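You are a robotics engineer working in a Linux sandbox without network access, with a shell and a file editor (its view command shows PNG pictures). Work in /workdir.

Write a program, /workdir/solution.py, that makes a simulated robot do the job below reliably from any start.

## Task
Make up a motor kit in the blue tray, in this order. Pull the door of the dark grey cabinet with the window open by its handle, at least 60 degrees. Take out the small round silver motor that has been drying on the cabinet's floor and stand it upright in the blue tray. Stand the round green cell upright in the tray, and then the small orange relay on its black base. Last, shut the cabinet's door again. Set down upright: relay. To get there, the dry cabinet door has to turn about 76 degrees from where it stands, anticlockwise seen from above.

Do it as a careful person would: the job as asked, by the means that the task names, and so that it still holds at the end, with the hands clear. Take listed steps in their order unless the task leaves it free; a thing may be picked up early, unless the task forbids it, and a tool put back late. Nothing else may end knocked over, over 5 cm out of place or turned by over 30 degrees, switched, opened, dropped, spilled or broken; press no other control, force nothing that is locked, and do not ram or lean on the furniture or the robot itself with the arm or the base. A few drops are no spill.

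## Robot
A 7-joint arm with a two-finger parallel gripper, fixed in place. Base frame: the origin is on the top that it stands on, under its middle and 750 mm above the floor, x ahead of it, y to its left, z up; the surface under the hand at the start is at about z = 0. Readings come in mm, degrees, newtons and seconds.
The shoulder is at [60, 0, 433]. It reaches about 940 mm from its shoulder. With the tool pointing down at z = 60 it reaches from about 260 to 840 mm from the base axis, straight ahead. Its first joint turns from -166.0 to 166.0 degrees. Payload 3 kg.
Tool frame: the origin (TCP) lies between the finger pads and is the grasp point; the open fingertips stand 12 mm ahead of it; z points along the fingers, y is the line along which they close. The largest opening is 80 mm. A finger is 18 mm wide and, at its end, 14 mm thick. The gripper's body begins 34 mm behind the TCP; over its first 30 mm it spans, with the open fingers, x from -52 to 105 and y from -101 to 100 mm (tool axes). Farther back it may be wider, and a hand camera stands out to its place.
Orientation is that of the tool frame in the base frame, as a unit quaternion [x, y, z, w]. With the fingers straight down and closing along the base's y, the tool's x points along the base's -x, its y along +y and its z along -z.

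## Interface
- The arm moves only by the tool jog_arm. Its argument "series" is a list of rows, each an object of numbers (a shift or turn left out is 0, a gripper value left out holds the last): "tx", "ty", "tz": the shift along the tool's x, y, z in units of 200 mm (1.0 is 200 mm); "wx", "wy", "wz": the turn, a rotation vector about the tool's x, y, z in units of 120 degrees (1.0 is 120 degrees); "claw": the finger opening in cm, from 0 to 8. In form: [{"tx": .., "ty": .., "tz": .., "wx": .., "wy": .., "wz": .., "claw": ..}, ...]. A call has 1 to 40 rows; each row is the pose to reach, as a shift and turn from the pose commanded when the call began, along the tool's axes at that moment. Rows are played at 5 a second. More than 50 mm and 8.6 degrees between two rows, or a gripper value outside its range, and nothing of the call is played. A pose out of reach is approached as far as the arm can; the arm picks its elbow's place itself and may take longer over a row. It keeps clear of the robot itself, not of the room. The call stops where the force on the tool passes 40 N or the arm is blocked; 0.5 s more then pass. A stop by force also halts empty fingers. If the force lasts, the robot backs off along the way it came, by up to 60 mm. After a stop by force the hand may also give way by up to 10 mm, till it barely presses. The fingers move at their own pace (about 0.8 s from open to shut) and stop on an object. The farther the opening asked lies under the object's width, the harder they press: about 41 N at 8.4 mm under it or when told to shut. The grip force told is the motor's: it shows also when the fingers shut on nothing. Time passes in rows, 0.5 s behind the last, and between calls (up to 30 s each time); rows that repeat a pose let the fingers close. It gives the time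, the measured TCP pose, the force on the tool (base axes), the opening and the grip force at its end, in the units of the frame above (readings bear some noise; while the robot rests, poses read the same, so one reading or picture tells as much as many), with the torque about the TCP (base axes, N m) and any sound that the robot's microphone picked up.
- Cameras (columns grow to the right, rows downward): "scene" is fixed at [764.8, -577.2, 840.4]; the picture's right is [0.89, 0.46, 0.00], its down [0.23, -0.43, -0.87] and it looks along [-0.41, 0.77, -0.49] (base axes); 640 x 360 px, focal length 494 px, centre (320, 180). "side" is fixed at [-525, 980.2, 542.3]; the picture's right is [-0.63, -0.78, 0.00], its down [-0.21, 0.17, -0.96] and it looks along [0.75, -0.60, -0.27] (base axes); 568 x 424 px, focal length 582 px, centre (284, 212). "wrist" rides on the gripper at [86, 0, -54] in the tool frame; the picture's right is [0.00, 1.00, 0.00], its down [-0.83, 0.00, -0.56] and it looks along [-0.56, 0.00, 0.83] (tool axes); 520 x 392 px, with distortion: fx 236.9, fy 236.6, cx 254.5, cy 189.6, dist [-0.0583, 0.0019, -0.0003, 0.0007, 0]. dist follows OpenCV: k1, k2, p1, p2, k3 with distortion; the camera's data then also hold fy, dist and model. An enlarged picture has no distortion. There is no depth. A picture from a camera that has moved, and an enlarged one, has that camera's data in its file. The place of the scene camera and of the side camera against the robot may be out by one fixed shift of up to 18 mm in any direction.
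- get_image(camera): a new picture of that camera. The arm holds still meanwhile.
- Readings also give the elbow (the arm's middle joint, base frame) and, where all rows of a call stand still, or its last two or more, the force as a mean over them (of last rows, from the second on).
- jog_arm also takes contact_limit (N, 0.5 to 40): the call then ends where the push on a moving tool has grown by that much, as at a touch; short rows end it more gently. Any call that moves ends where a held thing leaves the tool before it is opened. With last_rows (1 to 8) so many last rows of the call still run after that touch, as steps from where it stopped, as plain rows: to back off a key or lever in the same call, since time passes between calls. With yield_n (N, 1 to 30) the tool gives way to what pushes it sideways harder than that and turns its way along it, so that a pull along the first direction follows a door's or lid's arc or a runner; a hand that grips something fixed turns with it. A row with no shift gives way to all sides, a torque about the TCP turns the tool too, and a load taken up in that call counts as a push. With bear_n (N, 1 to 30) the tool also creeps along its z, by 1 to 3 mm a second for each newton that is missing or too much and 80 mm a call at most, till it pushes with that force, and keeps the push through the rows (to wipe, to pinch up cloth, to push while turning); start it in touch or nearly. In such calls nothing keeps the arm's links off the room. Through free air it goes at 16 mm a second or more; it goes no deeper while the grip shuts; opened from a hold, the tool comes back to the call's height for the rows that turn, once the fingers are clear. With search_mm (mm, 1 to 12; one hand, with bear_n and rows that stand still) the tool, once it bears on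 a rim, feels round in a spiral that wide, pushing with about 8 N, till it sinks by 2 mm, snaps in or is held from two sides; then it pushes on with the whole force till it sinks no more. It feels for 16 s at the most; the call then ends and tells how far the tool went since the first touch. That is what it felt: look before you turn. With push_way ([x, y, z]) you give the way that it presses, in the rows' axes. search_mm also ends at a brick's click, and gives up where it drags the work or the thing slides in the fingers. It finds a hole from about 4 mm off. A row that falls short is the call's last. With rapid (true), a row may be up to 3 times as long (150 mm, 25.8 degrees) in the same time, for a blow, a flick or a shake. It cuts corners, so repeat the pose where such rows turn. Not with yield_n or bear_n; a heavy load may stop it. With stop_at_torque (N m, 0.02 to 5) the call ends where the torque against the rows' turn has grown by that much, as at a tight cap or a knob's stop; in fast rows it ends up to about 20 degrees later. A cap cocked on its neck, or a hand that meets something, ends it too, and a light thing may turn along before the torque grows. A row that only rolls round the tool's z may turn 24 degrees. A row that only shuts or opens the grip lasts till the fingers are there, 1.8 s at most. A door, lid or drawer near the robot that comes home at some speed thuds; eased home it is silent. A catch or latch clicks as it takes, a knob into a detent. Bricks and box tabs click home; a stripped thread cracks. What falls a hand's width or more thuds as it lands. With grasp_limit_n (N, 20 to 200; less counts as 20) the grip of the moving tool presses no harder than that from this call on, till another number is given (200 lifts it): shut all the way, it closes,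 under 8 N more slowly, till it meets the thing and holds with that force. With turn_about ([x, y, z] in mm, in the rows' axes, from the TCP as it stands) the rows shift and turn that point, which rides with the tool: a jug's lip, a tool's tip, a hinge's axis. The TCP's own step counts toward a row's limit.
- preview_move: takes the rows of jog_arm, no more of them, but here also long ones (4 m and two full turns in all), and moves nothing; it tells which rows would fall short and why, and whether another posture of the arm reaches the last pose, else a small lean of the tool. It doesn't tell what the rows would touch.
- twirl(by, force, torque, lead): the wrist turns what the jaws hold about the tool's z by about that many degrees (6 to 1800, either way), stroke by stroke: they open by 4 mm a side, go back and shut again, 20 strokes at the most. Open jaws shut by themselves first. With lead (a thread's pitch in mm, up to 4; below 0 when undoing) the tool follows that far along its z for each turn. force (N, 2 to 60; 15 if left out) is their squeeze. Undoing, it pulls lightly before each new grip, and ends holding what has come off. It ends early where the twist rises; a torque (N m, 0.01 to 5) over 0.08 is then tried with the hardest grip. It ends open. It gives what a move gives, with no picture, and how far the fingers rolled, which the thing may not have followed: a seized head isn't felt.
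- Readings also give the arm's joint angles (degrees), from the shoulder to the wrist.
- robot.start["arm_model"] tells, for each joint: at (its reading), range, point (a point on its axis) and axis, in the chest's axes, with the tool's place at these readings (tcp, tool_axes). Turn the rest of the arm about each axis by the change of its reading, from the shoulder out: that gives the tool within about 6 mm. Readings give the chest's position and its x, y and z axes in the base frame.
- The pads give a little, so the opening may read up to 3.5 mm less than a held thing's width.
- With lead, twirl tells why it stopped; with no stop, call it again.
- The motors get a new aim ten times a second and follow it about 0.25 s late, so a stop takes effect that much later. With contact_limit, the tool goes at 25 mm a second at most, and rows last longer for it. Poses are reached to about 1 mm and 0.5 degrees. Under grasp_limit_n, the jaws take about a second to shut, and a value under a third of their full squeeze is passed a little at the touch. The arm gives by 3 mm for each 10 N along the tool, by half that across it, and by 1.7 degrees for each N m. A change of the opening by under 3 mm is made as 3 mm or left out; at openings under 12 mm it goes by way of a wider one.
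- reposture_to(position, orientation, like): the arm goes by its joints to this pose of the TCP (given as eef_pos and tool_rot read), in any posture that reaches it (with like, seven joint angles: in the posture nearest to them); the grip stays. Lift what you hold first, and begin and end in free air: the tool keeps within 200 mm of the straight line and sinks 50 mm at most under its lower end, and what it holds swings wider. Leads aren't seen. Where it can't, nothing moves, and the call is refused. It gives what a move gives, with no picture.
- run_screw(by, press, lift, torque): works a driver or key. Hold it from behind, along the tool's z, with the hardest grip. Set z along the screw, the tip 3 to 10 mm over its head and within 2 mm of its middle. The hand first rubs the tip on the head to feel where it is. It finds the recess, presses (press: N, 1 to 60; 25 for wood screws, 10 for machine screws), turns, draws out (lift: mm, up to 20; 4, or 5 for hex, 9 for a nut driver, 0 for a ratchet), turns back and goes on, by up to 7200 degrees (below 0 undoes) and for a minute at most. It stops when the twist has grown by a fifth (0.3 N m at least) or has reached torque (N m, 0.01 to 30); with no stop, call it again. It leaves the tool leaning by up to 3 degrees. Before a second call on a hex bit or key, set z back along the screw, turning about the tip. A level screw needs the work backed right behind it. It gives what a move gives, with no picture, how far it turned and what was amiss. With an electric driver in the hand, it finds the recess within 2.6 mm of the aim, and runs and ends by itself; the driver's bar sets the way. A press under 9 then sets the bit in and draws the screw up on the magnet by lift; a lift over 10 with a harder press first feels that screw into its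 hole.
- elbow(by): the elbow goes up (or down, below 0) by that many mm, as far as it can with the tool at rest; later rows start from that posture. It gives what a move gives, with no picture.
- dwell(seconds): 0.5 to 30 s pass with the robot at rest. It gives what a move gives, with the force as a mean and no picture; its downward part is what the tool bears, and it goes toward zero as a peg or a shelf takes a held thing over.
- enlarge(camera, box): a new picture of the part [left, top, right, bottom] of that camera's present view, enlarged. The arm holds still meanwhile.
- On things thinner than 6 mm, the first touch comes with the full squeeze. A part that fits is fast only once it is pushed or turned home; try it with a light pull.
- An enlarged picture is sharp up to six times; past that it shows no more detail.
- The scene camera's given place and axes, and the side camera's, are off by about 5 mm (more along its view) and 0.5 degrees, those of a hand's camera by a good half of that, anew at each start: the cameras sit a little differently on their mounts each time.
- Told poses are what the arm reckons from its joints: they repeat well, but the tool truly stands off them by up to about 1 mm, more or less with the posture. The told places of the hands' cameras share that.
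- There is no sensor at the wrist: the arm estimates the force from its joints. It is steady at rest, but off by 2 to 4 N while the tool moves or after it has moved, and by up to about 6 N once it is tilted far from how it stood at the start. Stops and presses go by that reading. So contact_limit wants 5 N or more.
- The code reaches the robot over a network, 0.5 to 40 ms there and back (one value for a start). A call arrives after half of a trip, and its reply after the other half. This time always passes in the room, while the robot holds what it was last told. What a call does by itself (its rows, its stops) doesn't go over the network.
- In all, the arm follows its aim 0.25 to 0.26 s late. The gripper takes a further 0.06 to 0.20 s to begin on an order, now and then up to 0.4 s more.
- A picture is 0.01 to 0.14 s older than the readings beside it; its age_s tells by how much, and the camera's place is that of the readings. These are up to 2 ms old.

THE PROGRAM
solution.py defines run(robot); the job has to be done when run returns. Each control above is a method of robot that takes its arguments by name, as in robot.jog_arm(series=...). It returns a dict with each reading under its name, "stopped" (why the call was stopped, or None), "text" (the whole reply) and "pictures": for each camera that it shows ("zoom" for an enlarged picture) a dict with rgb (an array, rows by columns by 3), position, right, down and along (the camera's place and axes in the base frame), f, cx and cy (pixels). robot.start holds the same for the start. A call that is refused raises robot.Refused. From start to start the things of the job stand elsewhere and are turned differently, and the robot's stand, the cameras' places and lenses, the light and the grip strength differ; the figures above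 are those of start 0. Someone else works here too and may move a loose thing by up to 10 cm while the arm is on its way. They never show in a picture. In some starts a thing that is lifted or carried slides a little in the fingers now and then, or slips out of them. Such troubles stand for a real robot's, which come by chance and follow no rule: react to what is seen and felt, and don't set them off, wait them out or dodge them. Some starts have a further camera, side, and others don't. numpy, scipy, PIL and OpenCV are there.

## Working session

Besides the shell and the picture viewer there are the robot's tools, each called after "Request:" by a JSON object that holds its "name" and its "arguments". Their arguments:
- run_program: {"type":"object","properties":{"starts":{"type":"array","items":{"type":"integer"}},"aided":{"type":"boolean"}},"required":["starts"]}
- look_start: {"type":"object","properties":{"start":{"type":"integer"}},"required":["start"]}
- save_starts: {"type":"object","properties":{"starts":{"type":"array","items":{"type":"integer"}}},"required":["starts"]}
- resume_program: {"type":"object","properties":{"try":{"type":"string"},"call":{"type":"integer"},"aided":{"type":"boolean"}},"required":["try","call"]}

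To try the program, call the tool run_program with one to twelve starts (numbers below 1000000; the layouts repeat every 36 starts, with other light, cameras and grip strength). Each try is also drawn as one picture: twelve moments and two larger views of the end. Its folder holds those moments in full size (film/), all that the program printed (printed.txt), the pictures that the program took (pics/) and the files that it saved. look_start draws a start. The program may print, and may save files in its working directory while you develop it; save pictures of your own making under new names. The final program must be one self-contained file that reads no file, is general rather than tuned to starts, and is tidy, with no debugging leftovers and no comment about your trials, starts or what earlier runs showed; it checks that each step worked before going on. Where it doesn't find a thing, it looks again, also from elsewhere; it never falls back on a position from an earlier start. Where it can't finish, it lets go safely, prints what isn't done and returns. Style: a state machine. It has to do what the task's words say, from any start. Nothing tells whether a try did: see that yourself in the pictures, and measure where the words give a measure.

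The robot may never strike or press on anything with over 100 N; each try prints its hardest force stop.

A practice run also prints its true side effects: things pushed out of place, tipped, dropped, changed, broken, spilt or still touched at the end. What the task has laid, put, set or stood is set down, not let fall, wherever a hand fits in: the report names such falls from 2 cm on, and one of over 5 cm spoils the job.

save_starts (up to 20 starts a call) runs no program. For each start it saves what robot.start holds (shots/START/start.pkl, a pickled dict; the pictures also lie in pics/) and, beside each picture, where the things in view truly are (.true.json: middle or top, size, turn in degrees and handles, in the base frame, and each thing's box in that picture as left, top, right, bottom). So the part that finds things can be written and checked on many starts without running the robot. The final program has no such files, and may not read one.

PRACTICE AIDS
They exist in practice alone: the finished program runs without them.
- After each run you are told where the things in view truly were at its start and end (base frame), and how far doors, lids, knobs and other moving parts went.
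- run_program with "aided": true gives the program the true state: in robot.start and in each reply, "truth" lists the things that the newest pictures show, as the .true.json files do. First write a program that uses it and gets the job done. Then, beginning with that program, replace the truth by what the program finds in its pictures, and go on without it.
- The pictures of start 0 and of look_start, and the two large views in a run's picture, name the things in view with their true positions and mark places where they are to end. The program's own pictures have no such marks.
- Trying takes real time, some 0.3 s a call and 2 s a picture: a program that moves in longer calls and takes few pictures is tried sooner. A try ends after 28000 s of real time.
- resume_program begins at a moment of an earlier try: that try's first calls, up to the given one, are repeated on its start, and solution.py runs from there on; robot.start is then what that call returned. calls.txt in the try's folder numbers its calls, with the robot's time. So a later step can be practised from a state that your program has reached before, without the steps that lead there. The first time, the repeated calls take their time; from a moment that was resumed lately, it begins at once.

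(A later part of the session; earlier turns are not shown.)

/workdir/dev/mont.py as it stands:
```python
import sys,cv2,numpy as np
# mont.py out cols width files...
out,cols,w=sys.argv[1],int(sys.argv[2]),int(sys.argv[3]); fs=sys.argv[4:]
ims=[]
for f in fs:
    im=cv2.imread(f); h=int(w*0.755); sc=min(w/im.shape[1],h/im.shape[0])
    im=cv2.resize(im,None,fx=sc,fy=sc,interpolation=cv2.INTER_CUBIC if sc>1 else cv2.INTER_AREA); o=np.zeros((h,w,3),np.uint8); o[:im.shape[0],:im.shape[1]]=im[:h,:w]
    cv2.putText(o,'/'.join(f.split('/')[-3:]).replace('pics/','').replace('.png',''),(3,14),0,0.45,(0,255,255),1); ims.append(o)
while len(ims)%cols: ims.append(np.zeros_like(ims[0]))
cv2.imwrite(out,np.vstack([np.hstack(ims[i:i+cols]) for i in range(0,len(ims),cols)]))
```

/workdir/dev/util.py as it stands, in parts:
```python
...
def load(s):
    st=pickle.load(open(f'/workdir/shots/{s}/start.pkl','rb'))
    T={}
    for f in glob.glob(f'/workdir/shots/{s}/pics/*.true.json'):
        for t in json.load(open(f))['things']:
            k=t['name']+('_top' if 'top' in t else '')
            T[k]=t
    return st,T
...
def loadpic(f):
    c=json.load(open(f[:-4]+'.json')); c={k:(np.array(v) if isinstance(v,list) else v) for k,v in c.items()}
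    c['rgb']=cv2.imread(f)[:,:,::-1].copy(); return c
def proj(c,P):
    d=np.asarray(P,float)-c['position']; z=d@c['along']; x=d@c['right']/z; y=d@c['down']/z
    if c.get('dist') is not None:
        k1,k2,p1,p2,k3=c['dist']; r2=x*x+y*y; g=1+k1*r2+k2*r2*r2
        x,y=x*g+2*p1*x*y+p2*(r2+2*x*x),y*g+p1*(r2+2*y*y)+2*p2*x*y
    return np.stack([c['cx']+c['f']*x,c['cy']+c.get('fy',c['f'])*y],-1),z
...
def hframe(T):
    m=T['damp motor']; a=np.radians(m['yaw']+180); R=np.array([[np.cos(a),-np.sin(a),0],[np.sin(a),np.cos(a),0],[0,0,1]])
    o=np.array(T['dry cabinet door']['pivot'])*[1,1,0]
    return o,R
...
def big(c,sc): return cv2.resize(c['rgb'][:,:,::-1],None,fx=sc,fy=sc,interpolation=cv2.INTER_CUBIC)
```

```bash
cd /workdir; mkdir -p src
cat > src/10_arm.py <<'E'
# --------------------------------------------------------------------------
# Geometry helpers
# --------------------------------------------------------------------------

UP = np.array([0.0, 0.0, 1.0])


def spin(degrees):
    """Rotation about the vertical."""
    c, s = np.cos(np.radians(degrees)), np.sin(np.radians(degrees))
    return np.array([[c, -s, 0.0], [s, c, 0.0], [0.0, 0.0, 1.0]])


def heading(vector):
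    return float(np.degrees(np.arctan2(vector[1], vector[0])))


def wrap(degrees, period=360.0):
    return (degrees + period / 2) % period - period / 2


def hand(yaw, tilt=0.0):
    """Tool axes with level jaws. The camera looks towards `yaw`; the fingers
    point down, swung towards `yaw` by `tilt` (away from it when negative)."""
    c, s = np.cos(np.radians(tilt)), np.sin(np.radians(tilt))
    return spin(yaw) @ np.array([[-c, 0.0, s], [0.0, 1.0, 0.0], [-s, 0.0, -c]])


def chain(a, b, radius, count):
    return [(*p, radius) for p in np.linspace(a, b, count)]


# --------------------------------------------------------------------------
# The arm's kinematics and shape
# --------------------------------------------------------------------------

# Spheres (x, y, z, radius) round each link, from the shoulder, all joints at zero.
LINK_SPHERES = {
    2: chain((0, 0, 130), (0, 0, 200), 64, 2),
    3: chain((0, 0, 230), (40, 30, 285), 60, 2) + chain((82, 15, 316), (82, 55, 316), 57, 2),
    4: chain((82, -15, 316), (82, -55, 316), 57, 2) + chain((40, -30, 350), (0, 0, 410), 60, 2),
    5: chain((0, 0, 440), (0, 10, 495), 58, 2) + chain((0, 55, 545), (0, 85, 640), 40, 4)
    + chain((0, 35, 700), (0, 80, 700), 50, 2),
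    6: chain((0, -5, 700), (-45, -5, 700), 50, 2) + chain((-88, 0, 665), (-88, 0, 735), 48, 3),
}
# Spheres round the hand, in the tool frame.
HAND_SPHERES = (
    [(0, 0, -135, 48), (0, 0, -110, 40), (0, 55, -125, 27), (0, 72, -122, 22), (0, -85, -100, 20)]
    + chain((0, -86, -52), (0, 86, -52), 20, 11) + chain((0, -80, -76), (0, 80, -76), 26, 7)
    + chain((-40, -12, -70), (-40, 12, -70), 16, 2) + chain((-40, -12, -88), (-40, 12, -88), 16, 2)
    + chain((40, 0, -90), (70, 0, -74), 10, 3) + [(91, 0, -60, 21)]
)
# Spheres round one finger, y counted outwards from its pad.
FINGER_SPHERES = [(-3, 7, 5, 7.5), (3, 7, 5, 7.5), (0, 8, -6, 10), (0, 13, -18, 11), (0, 16, -30, 12)]


class Kinematics:
    """Forward and inverse kinematics for batches of postures (degrees, mm)."""

    def __init__(self, start):
        model = start["arm_model"]
        chest, axes = np.array(start["chest position"]), np.array(start["chest axes"])
        self.low, self.high = np.array(model["range"], float).T
        self.points = chest + np.array(model["point"]) @ axes
        self.axes = np.array(model["axis"]) @ axes
        self.axes /= np.linalg.norm(self.axes, axis=1, keepdims=True)
        self.tcp = chest + np.array(model["tcp"]) @ axes
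        self.tool = Rotation.from_matrix((np.array(model["tool_axes"]) @ axes).T).as_matrix()
        self._rebase(-np.array(model["at"]))
        self.shoulder = self.points[0]

    def _rebase(self, change):
        """Re-express the model at zero joint readings."""
        self.cross = np.cross(np.eye(3)[None], self.axes[:, None, :])
        turns, shifts = (part[0] for part in self._links(change[None]))
        self.points = np.einsum("jab,jb->ja", turns, self.points) + shifts
        self.axes = np.einsum("jab,jb->ja", turns, self.axes)
        self.tcp, self.tool = turns[6] @ self.tcp + shifts[6], turns[6] @ self.tool
        self.cross = np.cross(np.eye(3)[None], self.axes[:, None, :])

    def _links(self, q):
        a = np.radians(q)[:, :, None, None]
        turns = np.eye(3) + np.sin(a) * self.cross + (1 - np.cos(a)) * (self.cross @ self.cross)
        shifts = self.points - (turns @ self.points[:, :, None])[..., 0]
        for j in range(1, 7):
            shifts[:, j] = shifts[:, j - 1] + (turns[:, j - 1] @ shifts[:, j, :, None])[..., 0]
            turns[:, j] = turns[:, j - 1] @ turns[:, j]
        return turns, shifts

    def forward(self, q):
        """Tool places, tool axes and Jacobians (metres, radians)."""
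        turns, shifts = self._links(np.atleast_2d(q))
        place = turns[:, 6] @ self.tcp + shifts[:, 6]
        points = (turns @ self.points[:, :, None])[..., 0] + shifts
        axes = (turns @ self.axes[:, :, None])[..., 0]
        jacobian = np.concatenate([np.cross(axes, place[:, None] - points) / 1000, axes], axis=2)
        return place, turns[:, 6] @ self.tool, jacobian.transpose(0, 2, 1)

    def track(self, q, place, axes, rounds=3, damping=1e-5, limited=False):
        """Least joint motion to the poses, as the arm makes it; also the miss in mm."""
        q = np.array(np.atleast_2d(q), float)
        for done in range(rounds + 1):
            p, r, jacobian = self.forward(q)
            turn = Rotation.from_matrix(axes @ r.transpose(0, 2, 1)).as_rotvec()
            error = np.concatenate([(place - p) / 1000, turn], axis=1)
            if done == rounds:
                return q, np.linalg.norm(error * [1000, 1000, 1000, 200, 200, 200], axis=1)
            back = jacobian.transpose(0, 2, 1)
            step = np.degrees(back @ np.linalg.solve(jacobian @ back + damping * np.eye(6), error[..., None]))[..., 0]
            q += step / np.maximum(1, np.abs(step).max(axis=1, keepdims=True) / 25)
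            if limited:
                q = np.clip(q, self.low + 2, self.high - 2)

    def margin(self, q):
        """Degrees left to the nearest joint stop."""
        return np.minimum(q - self.low, self.high - q).min(axis=-1)

    def spheres(self, q):
        """Centres and radii of the link spheres, with the tool poses."""
        turns, shifts = self._links(np.atleast_2d(q))
        centres, radii = [], []
        for link, balls in LINK_SPHERES.items():
            balls = np.array(balls, float)
            local = balls[:, :3] + self.shoulder
            centres.append(local @ turns[:, link - 1].transpose(0, 2, 1) + shifts[:, link - 1, None])
            radii.append(balls[:, 3])
        place = turns[:, 6] @ self.tcp + shifts[:, 6]
        return np.concatenate(centres, axis=1), np.concatenate(radii), place, turns[:, 6] @ self.tool


def finger_spheres(opening):
    one = np.array(FINGER_SPHERES, float) + [0, opening / 2, 0, 0]
    return np.vstack([one, one * [1, -1, 1, 1]])
E
cat > dev/ov.py <<'E'
import sys; sys.path.insert(0,'dev')
from util import *
from scipy.spatial.transform import Rotation
exec(open('src/10_arm.py').read())
st,T=load(0); K=Kinematics(st)
ims=[]
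for f,q in [('002',[68.2,-11.2,-1.2,163.6,-0.8,27.8,22.7]),('003',[68.2,-11.2,-1.2,163.6,-0.8,27.8,22.7]),('006',[ 58.7,-11.4,9.2,163.6,4.,27.7,104.5]),('009',[ 68.4,-11.3,-1.5,163.8,-0.3,27.3,16.7]),('000_side',st['joint angles']),('000_scene',st['joint angles'])]:
    c=loadpic(f'runs/003_start0/pics/{f}'+('_zoom' if len(f)==3 else '')+'.png')
    C,r,p,R=K.spheres(np.array(q)); H=np.vstack([HAND_SPHERES,finger_spheres(80)])
    C=np.vstack([C[0],p+H[:,:3]@R[0].T]); r=np.r_[r,H[:,3]]
    px,z=proj(c,C); sc=640/c['rgb'].shape[1]; im=big(c,sc); m=np.zeros(im.shape[:2],np.uint8)
    for a,b,zz in zip(px,r,z): cv2.circle(m,tuple((a*sc).astype(int).tolist()),int(b*c['f']/zz*sc),255,-1)
    cv2.drawContours(im,cv2.findContours(m,cv2.RETR_LIST,cv2.CHAIN_APPROX_NONE)[0],-1,(0,255,0),1)
    ims.append(cv2.copyMakeBorder(im,0,480-im.shape[0],0,640-im.shape[1],0))
cv2.imwrite('dev/a.png',np.vstack([np.hstack(ims[:3]),np.hstack(ims[3:])]))
E
python3 dev/ov.py
```

```text
(no output)
```

View /workdir/dev/a.png

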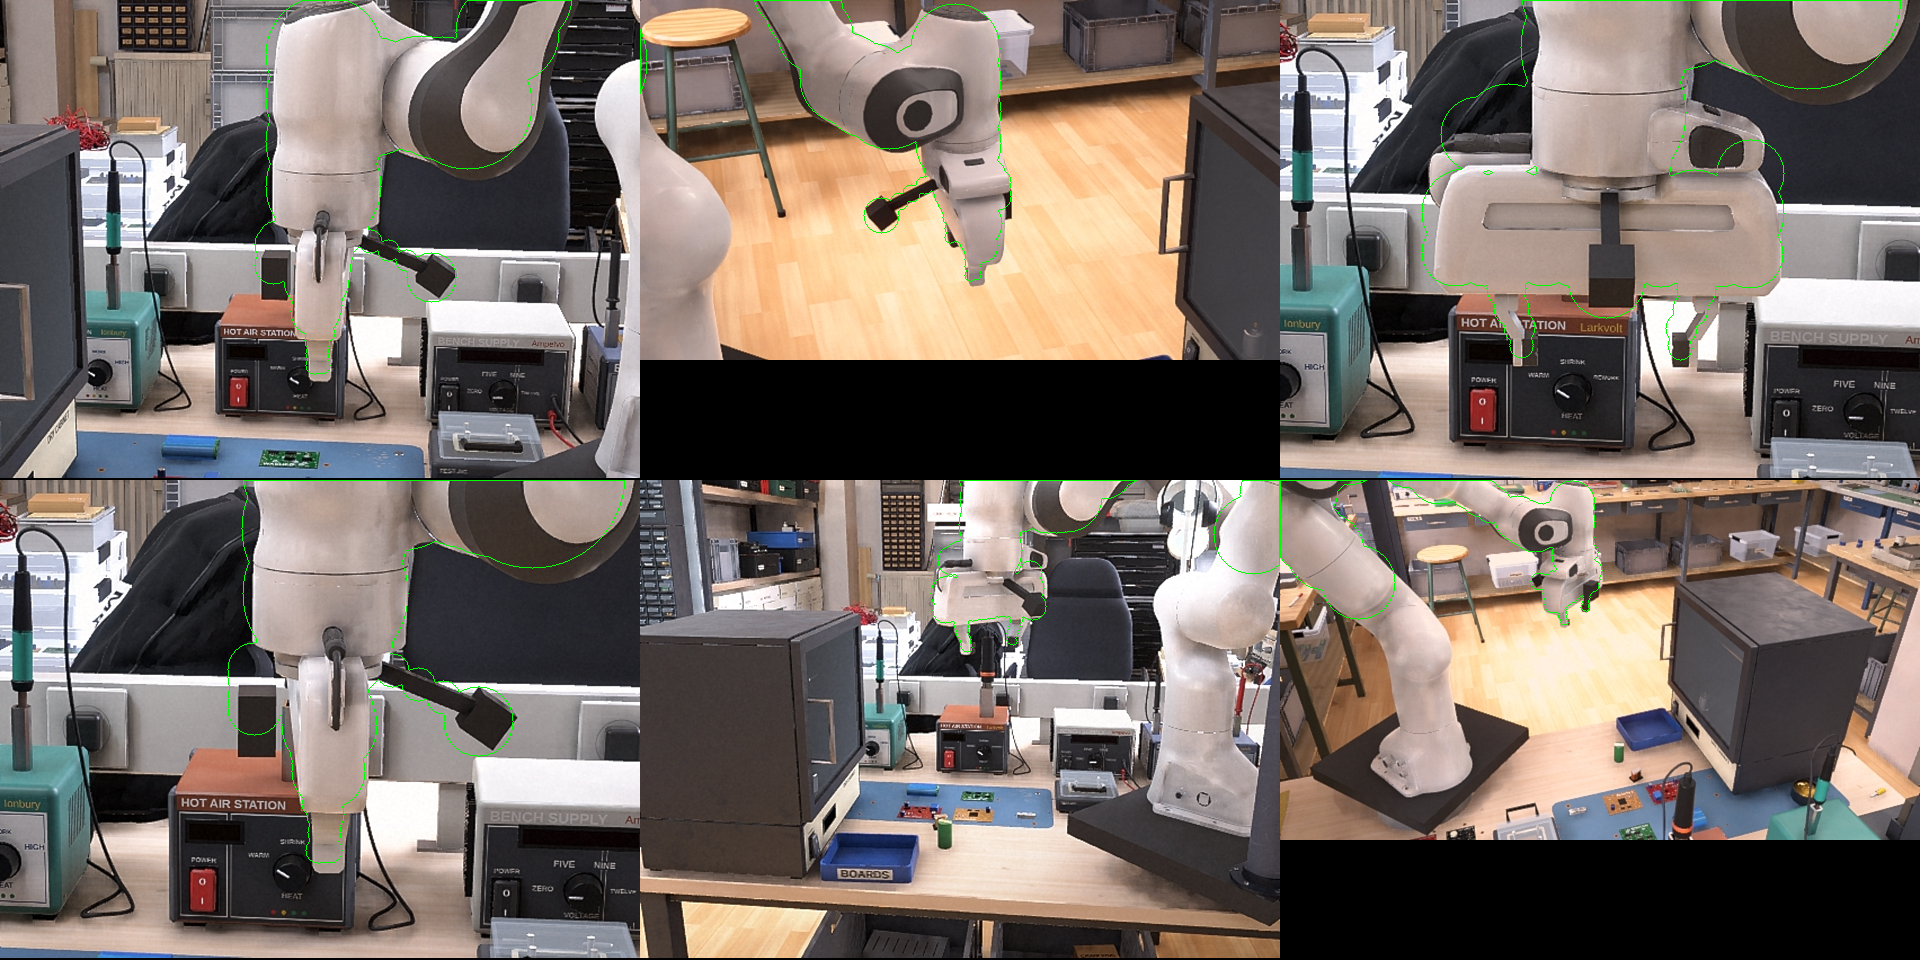

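```bash
cd /workdir; python3 - <<'E'
s=open('src/10_arm.py').read()
s=s.replace("[(0, 0, -135, 48), (0, 0, -110, 40), (0, 55, -125, 27), (0, 72, -122, 22), (0, -85, -100, 20)]","[(0, 0, -135, 48), (0, 0, -110, 42), (0, -50, -125, 30), (0, -70, -122, 24), (0, 85, -100, 20)]")
s=s.replace("chain((-40, -12, -70), (-40, 12, -70), 16, 2) + chain((-40, -12, -88), (-40, 12, -88), 16, 2)","chain((-41, -14, -62), (-41, 14, -62), 15, 2) + chain((-41, -14, -82), (-41, 14, -82), 15, 2)")
s=s.replace("+ chain((0, 35, 700), (0, 80, 700), 50, 2)","+ chain((0, 35, 700), (0, 80, 700), 55, 2)")
open('src/10_arm.py','w').write(s)
E
cat > src/20_world.py <<'E'
# --------------------------------------------------------------------------
# The things of the job and the room they take up
# --------------------------------------------------------------------------

# Cabinet frame: origin on the bench under the hinge, x into the cabinet, y along the shut door.
HANDLE = np.array([-40.0, 333.0, 250.0])
HANDLE_WIDTH = 12.0
CABINET_FLOOR = 100.0
TRAY_SIZE = np.array([150.0, 120.0, 30.0])
TRAY_FLOOR = 3.0


@dataclass
class Frame:
    """A place and a turn about the vertical."""
    origin: np.ndarray
    yaw: float = 0.0

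    def to_base(self, points):
        return self.origin + np.asarray(points, float) @ spin(self.yaw).T

    def to_local(self, points):
        return (np.asarray(points, float) - self.origin) @ spin(self.yaw)

    def turned(self, degrees):
        return Frame(self.origin, self.yaw + degrees)

    def box(self, low, high, rounding=0.0):
        """An obstacle: middle, half sizes, yaw and the radius of its upright edges."""
        low, high = np.array(low, float), np.array(high, float)
        return np.r_[self.to_base((low + high) / 2), (high - low) / 2, self.yaw, rounding]


BASE = Frame(np.zeros(3))
BENCH_TOP = [BASE.box((-3000, -3000, -100), (3000, 3000, 0))]
STAND = [BASE.box((-210, -140, 0), (143, 215, 101)), BASE.box((-205, 130, 100), (-135, 200, 1200), 35)]
OWN_COLUMN = [BASE.box((-95, -95, 100), (135, 95, 200), 70), BASE.box((-10, -70, 100), (130, 70, 400), 70),
              BASE.box((-55, -115, 365), (175, 115, 500), 115)]


def cabinet_boxes(cabinet):
    parts = [((8, -2, 0), (290, 358, CABINET_FLOOR)), ((10, -2, 0), (290, 14, 400)), ((10, 342, 0), (290, 358, 400)),
             ((10, -2, 384), (290, 358, 400)), ((30, -2, 276), (290, 358, 286)), ((270, -2, 0), (290, 358, 400)),
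             ((-4, 300, 25), (10, 336, 68))]
    return [cabinet.box(*part) for part in parts]


def door_boxes(door):
    return [door.box((-9, -2, CABINET_FLOOR), (10, 361, 401)), door.box((-46, 327, 188), (-34, 339, 312), 6),
            door.box((-46, 327, 188), (0, 339, 200)), door.box((-46, 327, 300), (0, 339, 312))]


def instrument_boxes(cabinet):
    """Keep-out room for the bench's instruments, which stand beyond the cabinet's hinge side."""
    return [cabinet.box((-1200, -600, 0), (300, -150, 150)), cabinet.box((-1200, -600, 0), (300, -200, 370)),
            cabinet.box((-538, -75, 0), (-404, 62, 66))]


def tray_boxes(tray):
    x, y, z = TRAY_SIZE / [2, 2, 1]
    return [tray.box((-x, -y, 0), (4 - x, y, z)), tray.box((x - 4, -y, 0), (x, y, z)),
            tray.box((-x, -y, 0), (x, 4 - y, z)), tray.box((-x, y - 4, 0), (x, y, z))]


def distance_to(boxes, points):
    """Distance from each point to the nearest of the boxes."""
    points = np.asarray(points, np.float32)
    x, y, z = points[..., 0], points[..., 1], points[..., 2]
    nearest = np.full(x.shape, 1e4, np.float32)
    for cx, cy, cz, hx, hy, hz, yaw, rounding in np.array(boxes, np.float32):
        c, s = np.cos(np.radians(yaw)), np.sin(np.radians(yaw))
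        a = np.abs((x - cx) * c + (y - cy) * s) - hx + rounding
        b = np.abs((y - cy) * c - (x - cx) * s) - hy + rounding
        flat = np.hypot(np.maximum(a, 0), np.maximum(b, 0)) + np.minimum(np.maximum(a, b), 0) - rounding
        tall = np.abs(z - cz) - hz
        solid = np.hypot(np.maximum(flat, 0), np.maximum(tall, 0)) + np.minimum(np.maximum(flat, tall), 0)
        nearest = np.minimum(nearest, solid)
    return nearest
E
cat > src/30_plan.py <<'E'
# --------------------------------------------------------------------------
# Planning
# --------------------------------------------------------------------------

# Clearance of links, hand, fingers and load in mm: the least accepted, and enough.
LEAST_GAP = np.array([12.0, 4.0, 1.5, 3.0])
AMPLE_GAP = np.array([50.0, 22.0, 9.0, 15.0])
TRAVEL_GAP = np.array([25.0, 15.0, 12.0, 10.0])


@dataclass
class Setting:
    """What the arm has to clear, with the jaws' opening and a load's spheres in the tool frame."""
    boxes: list
    opening: float
    load: np.ndarray = None


@dataclass
class Route:
    """Tool poses to be followed from a posture."""
    cost: float
    index: int
    posture: np.ndarray
    poses: list


def between(a, b, count):
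    """`count` poses on the straight way from pose a, left out, to pose b."""
    turn = Rotation.from_matrix(a[1].T @ b[1]).as_rotvec()
    shares = np.arange(1, count + 1) / count
    turns = a[1] @ Rotation.from_rotvec(shares[:, None] * turn).as_matrix()
    return [(a[0] + (b[0] - a[0]) * share, axes) for share, axes in zip(shares, turns)]


def slide(places, axes, count):
    """Poses with fixed axes through the places, `count` to each leg."""
    legs = [np.linspace(a, b, count + 1)[1:] for a, b in zip(places, places[1:])]
    return [(place, axes) for place in np.vstack([places[0], *legs])]


def crowding(gaps):
    """Cost of clearances; infinite where one is too small."""
    cost = 10 * (np.clip((AMPLE_GAP - gaps) / (AMPLE_GAP - LEAST_GAP), 0, None) ** 2).sum(axis=-1)
    return np.where((gaps >= LEAST_GAP).all(axis=-1), cost, np.inf)


class Planner:
    """Picks postures and ways that keep the arm, the hand and its load clear."""

    WEIGHTS = np.array([1.0, 1.0, 0.8, 0.8, 0.5, 0.5, 0.3])

    def __init__(self, kinematics):
        self.arm = kinematics
        self.random = np.random.default_rng(0)

    @staticmethod
    def hand_gaps(place, axes, setting):
        """Clearances with the links left out."""
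        gaps = np.full((len(place), 4), 1e3)
        groups = (np.array(HAND_SPHERES, float), finger_spheres(setting.opening), setting.load)
        for column, balls in enumerate(groups, 1):
            if balls is not None:
                centres = place[:, None] + balls[:, :3] @ axes.transpose(0, 2, 1)
                gaps[:, column] = (distance_to(setting.boxes + OWN_COLUMN, centres) - balls[:, 3]).min(axis=1)
        return gaps

    def gaps(self, q, setting):
        centres, radii, place, axes = self.arm.spheres(q)
        gaps = self.hand_gaps(place, axes, setting)
        wrist = slice(-len(LINK_SPHERES[6]) - 2, None)
        gaps[:, 0] = np.minimum((distance_to(setting.boxes, centres) - radii).min(axis=1),
                                (distance_to(OWN_COLUMN, centres[:, wrist]) - radii[wrist]).min(axis=1))
        return gaps

    def postures(self, place, axes):
        """Several postures for each pose, and the number of the pose that each belongs to."""
        reach = place - self.arm.shoulder
        azimuth = np.degrees(np.arctan2(reach[:, 1], reach[:, 0]))
        roll = azimuth - np.degrees(np.arctan2(-axes[:, 0, 1], axes[:, 1, 1]))
        roll = wrap(roll + 45) - 45
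        seeds = [np.column_stack(np.broadcast_arrays(azimuth + swing, lean, -swing, 140, 0, 30, roll))
                 for swing in (-80, -40, 0, 40, 80) for lean in (-20, 25)]
        owner = np.tile(np.arange(len(place)), len(seeds))
        q = np.clip(np.vstack(seeds), self.arm.low + 5, self.arm.high - 5)
        q, miss = self.arm.track(q, place[owner], axes[owner], rounds=18, damping=1e-3, limited=True)
        return q[miss < 0.5], owner[miss < 0.5]

    def choose(self, options, costs, settings, current, keep=160):
        """The best Route among equally long lists of poses, or None. Each step has its Setting."""
        places = np.array([[pose[0] for pose in option] for option in options])
        axes = np.array([[pose[1] for pose in option] for option in options])
        costs = np.array(costs, float)
        steps = list(enumerate(settings))
        rough = costs + crowding(np.min([self.hand_gaps(places[:, k], axes[:, k], s) for k, s in steps], axis=0))
        ranked = np.argsort(rough)[:np.isfinite(rough).sum()]
        for first in range(0, len(ranked), keep):
            batch = ranked[first:first + keep]
            start, owner = self.postures(places[batch, 0], axes[batch, 0])
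            if not len(start):
                continue
            owner = batch[owner]
            total = costs[owner] + self._route_costs(start, places[owner], axes[owner], steps)
            total += 0.025 * np.linalg.norm((start - current) * self.WEIGHTS, axis=1)
            best = int(np.argmin(total))
            if np.isfinite(total[best]):
                return Route(total[best], owner[best], start[best], options[owner[best]])
        return None

    def _route_costs(self, q, places, axes, steps):
        """Follows the poses as the arm would, and rates clearance, joint stops and joint speed."""
        gaps, margin = np.full((len(q), 4), 1e3), np.full(len(q), 1e3)
        jump, miss, lean = np.zeros(len(q)), np.zeros(len(q)), np.zeros(len(q))
        for k, setting in steps:
            moved, error = self.arm.track(q, places[:, k], axes[:, k])
            jump, miss, q = np.maximum(jump, np.abs(moved - q).max(axis=1)), np.maximum(miss, error), moved
            gaps, margin = np.minimum(gaps, self.gaps(q, setting)), np.minimum(margin, self.arm.margin(q))
            lean = np.maximum(lean, np.abs(np.sin(np.radians(q[:, 1])) * np.sin(np.radians(q[:, 2]))))
        cost = crowding(gaps) + 8 * np.clip(1 - margin / 20, 0, None) ** 2 + 0.05 * np.clip(jump - 6, 0, None) ** 2
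        return np.where((margin > 3) & (miss < 1) & (jump < 22), cost + 5 * lean ** 2, np.inf)

    def _leg_is_clear(self, a, b, setting, ends):
        """Whether the joints can go straight; near the way's ends their own clearance is enough."""
        q = np.linspace(a, b, 2 + int(np.linalg.norm((b - a) * self.WEIGHTS) / 1.5))
        need = TRAVEL_GAP
        for end, gaps in ends:
            away = np.linalg.norm((q - end) * self.WEIGHTS, axis=1)
            need = np.minimum(need, gaps - 1 + 0.4 * away[:, None])
        return bool((self.gaps(q, setting) >= need).all())

    def way(self, start, goal, setting):
        """Postures that lead from start to goal through free air, or None."""
        ends = list(zip((start, goal), self.gaps(np.array([start, goal]), setting)))
        if self._leg_is_clear(start, goal, setting, ends):
            return [goal]
        for count in (150, 500):
            nodes = np.vstack([start, goal, self._waypoints(start, goal, setting, count)])
            lengths = cdist(nodes * self.WEIGHTS, nodes * self.WEIGHTS) + 12
            lengths[0, 1] = lengths[1, 0] = 0
            cleared = set()
            for _ in range(4 * count):
                before = dijkstra(lengths, indices=1, return_predecessors=True)[1]
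                if before[0] < 0:
                    break
                path = [0]
                while path[-1] != 1:
                    path.append(before[path[-1]])
                for a, b in zip(path, path[1:]):
                    if (a, b) not in cleared and not self._leg_is_clear(nodes[a], nodes[b], setting, ends):
                        lengths[a, b] = lengths[b, a] = 0
                        break
                    cleared.add((a, b))
                else:
                    return list(nodes[path[1:]])
        return None

    def _waypoints(self, start, goal, setting, count):
        """Free postures near the direct way, with the tool shifted aside or up."""
        share = np.clip(self.random.uniform(-0.3, 1.3, (4 * count, 1)), 0, 1)
        q = start + share * (goal - start)
        place, axes, _ = self.arm.forward(q)
        shift = self.random.normal([0, 0, 0.7], 0.7, (len(q), 3)) * self.random.uniform(30, 100 + count / 3, (len(q), 1))
        q, _ = self.arm.track(q, place + shift, axes, rounds=5, damping=1e-2, limited=True)
        q = q[(self.gaps(q, setting) > TRAVEL_GAP + 3).all(axis=1) & (self.arm.margin(q) > 4)]
        return q[:count]
E
cat > src/00_head.py <<'E'
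"""Makes up a motor kit in the blue tray."""

from dataclasses import dataclass
from itertools import product

import cv2
import numpy as np
from scipy.sparse.csgraph import dijkstra
from scipy.spatial.distance import cdist
from scipy.spatial.transform import Rotation

E
cat > dev/doorstudy.py <<'E'
import sys,time; sys.path.insert(0,'dev')
from util import *
for f in ['00_head','10_arm','20_world','30_plan']: exec(open(f'src/{f}.py').read())
seen=set()
for s in range(36):
    st,T=load(s); o,R=hframe(T); cab=Frame(o,heading(R[:,0]))
    key=(round(cab.yaw),round(np.linalg.norm(T['damp motor']['centre'][:2])/10))
    if key in seen: continue
    seen.add(key); K=Kinematics(st); P=Planner(K)
    fixed=BENCH_TOP+STAND+cabinet_boxes(cab)+instrument_boxes(cab)
    print(s,key)
    for end,slips in [(76,[0]),(76,[20]),(76,[40]),(76,[60]),(86,[0]),(86,[40])]:
        angs=np.linspace(0,end,20); opts=[];cost=[];par=[]
        for tilt,y0,slip,flip in product([45,60,75,90],[-45,-30,-15,0,15],slips,[0,1]):
            def pose(a):
                y=cab.yaw+y0+a-slip*a/end
                return cab.turned(a).to_base(HANDLE),(hand(y+180,-tilt) if flip else hand(y,tilt))
            ps=[pose(a) for a in angs]
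            pre=[(ps[0][0]-d*ps[0][1][:,2],ps[0][1]) for d in (60,30)]; post=[(ps[-1][0]-d*ps[-1][1][:,2],ps[-1][1]) for d in (25,50)]
            opts.append(pre+ps+post); cost.append(0); par.append((tilt,y0,slip,flip))
        sets=[Setting(fixed+door_boxes(cab.turned(a)),34) for a in np.r_[0,0,angs,end,end]]
        t=time.time(); r=P.choose(opts,cost,sets,np.array(st['joint angles']))
        if r is None: print('   ',end,slips,None); continue
        q=r.posture; g=[];m=[]
        for p,se in zip(r.poses,sets): q=K.track(q,p[0][None],p[1][None])[0]; g.append(P.gaps(q,se)[0]); m.append(K.margin(q)[0])
        print('   ',end,par[r.index],'%.1f'%r.cost,r.posture.round(),q[0].round(),np.min(g,0)[:3].round(),round(min(m)),'%.1fs'%(time.time()-t))
E
python3 dev/doorstudy.py
```

```text
0 (45, 71)
    76 [0] None
    76 [20] None
    76 [40] None
    76 [60] None
    86 [0] None
    86 [40] None
3 (45, 76)
    76 [0] None
    76 [20] None
    76 [40] None
    76 [60] None
    86 [0] None
    86 [40] None
4 (0, 71)
    76 [0] None
    76 [20] None
    76 [40] None
    76 [60] None
    86 [0] None
    86 [40] None
9 (45, 81)
    76 [0] None
    76 [20] None
    76 [40] None
    76 [60] None
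    86 [0] None
    86 [40] None
11 (0, 76)
    76 [0] None
    76 [20] None
    76 [40] None
    76 [60] None
    86 [0] None
    86 [40] None
12 (-45, 81)
    76 [0] None
    76 [20] None
    76 [40] None
    76 [60] None
    86 [0] None
    86 [40] None
14 (0, 81)
    76 [0] None
    76 [20] None
    76 [40] None
    76 [60] None
    86 [0] None
    86 [40] None
15 (-45, 71)
    76 [0] None
    76 [20] None
    76 [40] None
    76 [60] None
    86 [0] None
    86 [40] None
27 (0, 66)
    76 [0] None
    76 [20] None
    76 [40] None
    76 [60] None
    86 [0] None
    86 [40] None
```

```bash
cd /workdir; cat > dev/dbg.py <<'E'
import sys,time; sys.path.insert(0,'dev')
from util import *
for f in ['00_head','10_arm','20_world','30_plan']: exec(open(f'src/{f}.py').read())
st,T=load(14); o,R=hframe(T); cab=Frame(o,heading(R[:,0])); K=Kinematics(st); P=Planner(K)
fixed=BENCH_TOP+STAND+cabinet_boxes(cab)+instrument_boxes(cab)
se=Setting(fixed+door_boxes(cab),34)
p=cab.to_base(HANDLE)[None]; a=hand(0,60)[None]
print(P.hand_gaps(p,a,se))
q,_=P.postures(p,a); print(q); print(P.gaps(q,se))
E
python3 dev/dbg.py
```

```text
[[1000.    13.7    9.5 1000. ]]
[]
[]
```

```bash
cd /workdir; python3 - <<'E'
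s=open('src/30_plan.py').read()
old=s[s.index("        seeds = [np.column_stack"):s.index("        owner = np.tile")]
new='''        shapes = [(swing, lean, 0) for swing in (-80, -40, 0, 40, 80) for lean in (-20, 25)]
        shapes += [(side * swing, lean, side * twist) for side in (-1, 1)
                   for swing, lean, twist in ((0, 10, 120), (70, 40, 110), (70, -40, -110))]
        seeds = [np.column_stack(np.broadcast_arrays(azimuth + swing, lean, -swing, 140, twist, 30, roll - twist))
                 for swing, lean, twist in shapes]
'''
s=s.replace(old,new).replace("        roll = wrap(roll + 45) - 45\n","")
s=s.replace("        q = np.clip(np.vstack(seeds), self.arm.low + 5, self.arm.high - 5)\n","        middle = (self.arm.low + self.arm.high) / 2\n        q = np.clip(middle + wrap(np.vstack(seeds) - middle), self.arm.low + 5, self.arm.high - 5)\n")
s=s.replace("rounds=18, damping=1e-3","rounds=24, damping=1e-3")
open('src/30_plan.py','w').write(s)
s=open('dev/doorstudy.py').read()
s=s.replace("for tilt,y0,slip,flip in product([45,60,75,90],[-45,-30,-15,0,15],slips,[0,1]):","for (tilt,dz),y0,slip,flip in product([(35,40),(42,30),(50,10),(60,0),(75,0),(90,0)],[-45,-30,-15,0,15],slips,[0,1]):").replace("to_base(HANDLE),","to_base(HANDLE+dz*UP),")
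open('dev/doorstudy.py','w').write(s)
E
python3 dev/dbg.py; python3 dev/doorstudy.py
```

```text
[[1000.    13.7    9.5 1000. ]]
[[ -47.4   50.7   59.   116.1 -149.    38.6  117. ]
 [ -47.4   50.8   59.   116.1 -149.    38.7  117. ]
 [-108.6  -59.3  118.5  109.2  160.4   19.3 -107. ]
 [  73.2   62.1  -63.3  109.7  158.5   20.3 -102. ]
 [ 132.6  -50.8 -121.   116.1 -149.    38.7  117. ]]
[[  97.    13.7    9.5 1000. ]
 [  97.    13.7    9.5 1000. ]
 [  97.    13.7    9.5 1000. ]
 [  97.    13.7    9.5 1000. ]
 [  97.    13.7    9.5 1000. ]]
0 (45, 71)
    76 (42, 15, 0, 0) 11.9 [  74.   11.   -8.  123.  138.   -5. -132.] [  37.   -9.  -37.  146.   25.   74. -148.] [71.  9.  9.] 7 0.6s
    76 [20] None
    76 [40] None
    76 [60] None
    86 (42, 15, 0, 0) 15.1 [  74.   11.   -8.  123.  138.   -5. -132.] [  37.    3.  -40.  134.   22.   83. -160.] [30.  9.  9.] 7 0.4s
    86 [40] None
3 (45, 76)
    76 (35, 15, 0, 0) 8.2 [ 93.  14. -29. 130.  48.   4. -40.] [  35.   -8.  -28.  142.   25.   69. -142.] [80. 11.  8.] 16 0.6s
    76 (35, 15, 20, 0) 8.7 [ 93.  14. -29. 130.  48.   4. -40.] [  33.  -15.  -28.  151.   31.   59. -129.] [78. 11.  8.] 12 0.4s
    76 (35, 15, 40, 0) 10.6 [ 93.  14. -29. 130.  48.   4. -40.] [  31.  -24.  -25.  160.   36.   46. -115.] [72. 10.  8.] 8 0.3s
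    76 (35, 15, 60, 0) 21.7 [ 93.  14. -29. 130.  48.   4. -40.] [  30.  -31.  -20.  169.   43.   32. -100.] [61.  7.  3.] 5 0.2s
    86 (35, 15, 0, 0) 9.1 [ 93.  14. -29. 130.  48.   4. -40.] [  33.    2.  -30.  131.   22.   77. -154.] [58. 11.  8.] 16 0.3s
    86 (35, 15, 40, 0) 10.9 [ 93.  14. -29. 130.  48.   4. -40.] [  30.  -12.  -32.  148.   32.   58. -127.] [66. 10.  8.] 9 0.3s
4 (0, 71)
    76 (42, 15, 0, 0) 11.8 [  18.    7.   -0.  129.  134.   -3. -132.] [ -19.   -4.  -32.  142.   23.   78. -153.] [71.  9.  9.] 7 0.5s
    76 (42, 15, 20, 0) 14.4 [  18.    7.   -0.  129.  134.   -3. -132.] [ -19.  -13.  -36.  150.   29.   68. -141.] [59.  9.  9.] 3 0.4s
    76 [40] None
    76 [60] None
    86 (42, 15, 0, 0) 14.9 [  18.    7.   -0.  129.  134.   -3. -132.] [ -21.    7.  -33.  129.   20.   85. -164.] [30.  9.  9.] 7 0.3s
    86 [40] None
9 (45, 81)
    76 (35, 15, 0, 0) 6.9 [ 85.  21. -24. 120.  44.   8. -38.] [  28.   -1.  -17.  135.   30.   70. -141.] [81. 11.  8.] 24 0.5s
    76 (35, 15, 20, 0) 6.6 [ 85.  21. -24. 120.  44.   8. -38.] [  28.   -7.  -18.  144.   37.   60. -129.] [78. 11.  8.] 20 0.4s
    76 (35, 15, 40, 0) 7.3 [ 88.  21. -27. 120.  47.   9. -40.] [  35.  -16.  -23.  153.   42.   45. -116.] [72. 10.  8.] 17 0.3s
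    76 (50, 15, 60, 0) 16.3 [  71.   25.  -10.  108.  149.    3. -145.] [  47.  -16.  -38.  161.   78.   36. -136.] [66. 11.  2.] 11 0.2s
    86 (35, 15, 0, 0) 7.6 [ 84.  20. -23. 120.  43.   8. -37.] [  22.    8.  -15.  124.   24.   78. -151.] [58. 11.  8.] 24 0.3s
    86 (35, 15, 40, 0) 7.6 [ 88.  21. -27. 120.  47.   9. -40.] [  32.   -6.  -29.  142.   38.   58. -127.] [67. 10.  8.] 18 0.3s
11 (0, 76)
    76 (35, 15, 0, 0) 7.6 [ 41.  10. -25. 134.  52.   3. -49.] [  -7.   -6.  -36.  139.   23.   72. -146.] [79. 11.  8.] 14 0.5s
    76 (35, 15, 20, 0) 8.4 [ 41.  10. -25. 134.  52.   3. -49.] [ -10.  -13.  -36.  148.   27.   62. -132.] [78. 11.  8.] 11 0.4s
    76 (50, 15, 40, 0) 10.1 [  20.   14.   -8.  124.  157.    8. -157.] [ -17.   -8.  -37.  153.   52.   61. -142.] [55. 11.  8.] 7 0.3s
    76 (50, 15, 60, 0) 18.2 [  20.   14.   -8.  124.  157.    8. -157.] [ -13.  -20.  -39.  165.   63.   43. -134.] [66. 11.  2.] 7 0.2s
    86 (35, 15, 0, 0) 8.1 [ 51.  11. -35. 133.  59.   5. -54.] [   6.    8.  -54.  127.   23.   81. -161.] [58. 11.  8.] 14 0.4s
    86 (35, 15, 40, 0) 10.2 [ 41.  10. -25. 134.  52.   3. -49.] [ -12.   -9.  -41.  144.   30.   61. -131.] [67. 10.  8.] 8 0.3s
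12 (-45, 81)
    76 (35, 15, 0, 0) 6.7 [-27.  17.  -9. 123.  44.   8. -47.] [ -80.    8.   -7.  124.   26.   76. -146.] [80. 11.  8.] 29 0.5s
    76 (35, 15, 20, 0) 6.3 [-27.  17.  -9. 123.  44.   8. -47.] [ -80.    2.   -9.  133.   35.   66. -135.] [78. 11.  8.] 25 0.4s
    76 (35, 15, 40, 0) 6.8 [-27.  17.  -9. 123.  44.   8. -47.] [ -80.   -5.   -8.  142.   43.   55. -124.] [71. 10.  8.] 22 0.3s
    76 (50, 15, 60, 0) 14.3 [ -34.   22.   -2.  114.  135.    7. -138.] [ -61.   -4.  -31.  151.   73.   50. -137.] [65. 11.  2.] 20 0.2s
    86 (35, 15, 0, 0) 7.2 [-27.  17.  -9. 123.  44.   8. -47.] [ -83.   17.   -8.  111.   21.   84. -155.] [58. 11.  8.] 29 0.4s
    86 (35, 15, 40, 0) 7.1 [-13.  18. -24. 121.  55.  11. -55.] [ -57.    6.  -38.  129.   40.   67. -134.] [67. 10.  8.] 22 0.3s
14 (0, 81)
    76 (35, 15, 0, 0) 7.1 [ 37.  17. -24. 124.  51.   8. -48.] [ -10.    2.  -29.  132.   28.   73. -145.] [80. 11.  8.] 23 0.5s
    76 (35, 15, 20, 0) 6.7 [ 37.  17. -24. 124.  51.   8. -48.] [ -11.   -6.  -31.  141.   34.   63. -132.] [78. 11.  8.] 20 0.4s
    76 (50, 15, 40, 0) 7.1 [  19.   21.   -7.  114.  146.    6. -146.] [ -15.   -2.  -33.  148.   58.   61. -141.] [55. 11.  8.] 18 0.3s
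    76 (50, 15, 60, 0) 15.2 [  19.   21.   -7.  114.  146.    6. -146.] [  -8.  -12.  -36.  158.   72.   43. -136.] [66. 11.  2.] 15 0.2s
    86 (35, 15, 0, 0) 7.7 [ 42.  18. -29. 124.  55.   9. -50.] [  -6.   13.  -39.  120.   26.   83. -158.] [58. 11.  8.] 23 0.3s
    86 (35, 15, 40, 0) 7.6 [ 37.  17. -24. 124.  51.   8. -48.] [ -13.   -2.  -34.  138.   37.   62. -131.] [66. 10.  8.] 17 0.3s
15 (-45, 71)
    76 (35, 15, 0, 0) 8.4 [-33.   3.   1. 141.  54.   1. -56.] [ -76.   -3.  -19.  137.   21.   75. -152.] [78. 11.  8.] 12 0.5s
    76 (35, 15, 20, 0) 9.3 [-33.   3.   1. 141.  54.   1. -56.] [ -78.   -9.  -20.  145.   28.   68. -140.] [77. 11.  8.] 9 0.4s
    76 (50, 15, 40, 0) 10.0 [ -34.    8.   -3.  132.  151.   11. -156.] [ -71.   -4.  -37.  149.   47.   67. -145.] [55. 11.  8.] 7 0.3s
    76 (50, 15, 60, 0) 19.0 [ -34.    8.   -3.  132.  151.   11. -156.] [ -69.  -16.  -39.  161.   57.   51. -137.] [66. 11.  2.] 5 0.2s
    86 (35, 15, 0, 0) 8.7 [-28.   3.  -4. 141.  55.   2. -57.] [ -71.    7.  -27.  125.   17.   82. -163.] [58. 11.  8.] 12 0.3s
    86 (35, 15, 40, 0) 11.5 [-33.   3.   1. 141.  54.   1. -56.] [ -81.   -4.  -24.  140.   31.   67. -138.] [67. 10.  8.] 7 0.2s
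27 (0, 66)
    76 [0] None
    76 [20] None
    76 [40] None
    76 [60] None
    86 [0] None
    86 [40] None
```

```bash
cd /workdir; cat > dev/doorstudy.py <<'E'
import sys,time; sys.path.insert(0,'dev')
from util import *
for f in ['00_head','10_arm','20_world','30_plan']: exec(open(f'src/{f}.py').read())
def postures(self,place,axes):
    n=150; owner=np.tile(np.arange(len(place)),n)
    az=np.degrees(np.arctan2(place[:,1],place[:,0]-60))[owner]
    q=self.random.uniform([-100,-70,-120,100,-160,-25,-200],[100,70,120,160,160,90,110],(len(owner),7)); q[:,0]+=az; q[:,2]=az-q[:,0]
    q, miss = self.arm.track(q, place[owner], axes[owner], rounds=25, damping=1e-3, limited=True)
    return q[miss < 0.5], owner[miss < 0.5]
Planner.postures=postures
for s in [27,0,15]:
    st,T=load(s); o,R=hframe(T); cab=Frame(o,heading(R[:,0]))
    K=Kinematics(st); P=Planner(K)
    fixed=BENCH_TOP+STAND+cabinet_boxes(cab)+instrument_boxes(cab)
    print(s)
    end=76
    for (tilt,dz),y0 in product([(28,48),(35,40),(45,25),(60,0),(80,0)],[-30,0,15,25]):
        angs=np.linspace(0,end,20); opts=[];cost=[];par=[]
        for slip,flip in product([0],[0,1]):
            def pose(a):
                y=cab.yaw+y0+a-slip*a/end
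                return cab.turned(a).to_base(HANDLE+dz*UP),(hand(y+180,-tilt) if flip else hand(y,tilt))
            ps=[pose(a) for a in angs]
            pre=[(ps[0][0]-d*ps[0][1][:,2],ps[0][1]) for d in (40,20)]; post=[(ps[-1][0]-d*ps[-1][1][:,2],ps[-1][1]) for d in (20,40)]
            opts.append(pre+ps+post); cost.append(0); par.append((tilt,y0,slip,flip))
        sets=[Setting(fixed+door_boxes(cab.turned(a)),34) for a in np.r_[0,0,angs,end,end]]
        t=time.time(); r=P.choose(opts,cost,sets,np.array(st['joint angles']))
        if r is None: continue
        q=r.posture; g=[];m=[];j=0
        for p,se in zip(r.poses,sets): q1=K.track(q,p[0][None],p[1][None])[0]; j=max(j,np.abs(q1-q).max()); q=q1; g.append(P.gaps(q,se)[0]); m.append(K.margin(q)[0])
        print('   ',par[r.index],'%.1f'%r.cost,r.posture.round(),q[0].round(),np.min(g,0)[:3].round(),round(min(m)),round(j))
E
python3 dev/doorstudy.py
```

```text
27
    (45, 25, 0, 0) 14.3 [  -4.    2.   20.  140.  134.    8. -141.] [ -41.   -3.  -12.  144.   18.   82. -163.] [58.  8.  8.] 3 8
0
    (28, 15, 0, 0) 15.8 [ 93.   8. -32. 136.  19.   9. -15.] [  41.  -23.  -34.  154.   11.   63. -133.] [69.  6.  8.] 5 10
    (35, 0, 0, 0) 14.9 [  70.   20.   -0.  110.  141.  -23. -122.] [   6.  -18.   -5.  155.   32.   65. -139.] [60. 11.  9.] 4 14
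    (35, 15, 0, 0) 12.6 [110.  14. -43. 134.  69.   3. -57.] [  56.  -22.  -53.  151.   11.   65. -134.] [68. 11.  8.] 5 11
    (45, 15, 0, 0) 11.2 [  83.   15.  -19.  121.  153.    1. -146.] [  42.   -5.  -42.  146.   28.   75. -151.] [56. 10.  9.] 8 9
    (45, 25, 0, 0) 10.2 [  52.   13.   12.  124.  133.    3. -139.] [  16.   -1.  -13.  142.   25.   79. -157.] [58.  8.  8.] 12 7
15
    (28, 0, 0, 0) 12.8 [ 47.  47. -85. 132.  80.  37. -44.] [  42.   16. -137.  145.   34.   70. -148.] [74.  9.  9.] 11 7
    (28, 15, 0, 0) 12.3 [-10.   6. -26. 138.  30.  10. -33.] [ -48.  -12.  -44.  142.   12.   67. -143.] [71.  6.  8.] 10 9
    (35, -30, 0, 0) 19.3 [-128.  -66.   96.  132.   77.   35.   -2.] [-157.  -29.   56.  153.   60.   74. -142.] [59. 10.  7.] 4 10
    (35, 0, 0, 0) 8.8 [ -54.   17.   28.  118.  125.  -21. -116.] [ -89.   -7.   -8.  144.   28.   69. -144.] [79. 11.  9.] 9 7
    (35, 15, 0, 0) 7.7 [-16.   8. -16. 137.  68.   2. -67.] [ -53.   -4.  -42.  138.   20.   73. -151.] [78. 11.  8.] 11 9
    (45, 0, 0, 0) 11.0 [ 39.  34. -69. 131. 127.  12. -92.] [  31.   -2. -132.  139.   32.   75. -150.] [59. 11.  9.] 9 8
    (45, 15, 0, 0) 8.1 [ -35.   11.    2.  127.  138.    4. -141.] [ -73.    6.  -25.  132.   27.   82. -158.] [56. 10.  9.] 13 8
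    (45, 25, 0, 0) 8.6 [ -32.    9.   -3.  132.  114.   12. -125.] [ -64.   10.  -32.  129.   24.   86. -164.] [58.  8.  8.] 17 7
```

```bash
cd /workdir; sed -i 's/for s in \[27,0,15\]/for s in [27,0]/; s/for (tilt,dz),y0 in product(\[(28,48),(35,40),(45,25),(60,0),(80,0)\],\[-30,0,15,25\])/for (tilt,dz),y0,sl in product([(45,25),(45,-10),(52,-25),(60,0),(60,-30),(70,-20),(85,0)],[-10,10,25],[-15,0,15,30,45])/; s/product(\[0\],\[0,1\])/product([sl],[0,1])/; s/n=150/n=80/' dev/doorstudy.py; python3 dev/doorstudy.py | awk '{ if (NF<3 || $5<13) print }'
```

```text
27
0
    (45, 25, 0, 0) 10.2 [  54.   13.   11.  125.  132.    3. -138.] [  18.   -1.  -15.  142.   25.   79. -157.] [58.  8.  8.] 12 7
    (45, 25, 15, 0) 11.5 [  45.   14.   19.  124.  136.    2. -143.] [   7.   -6.   -8.  148.   32.   74. -151.] [56.  8.  8.] 9 7
```

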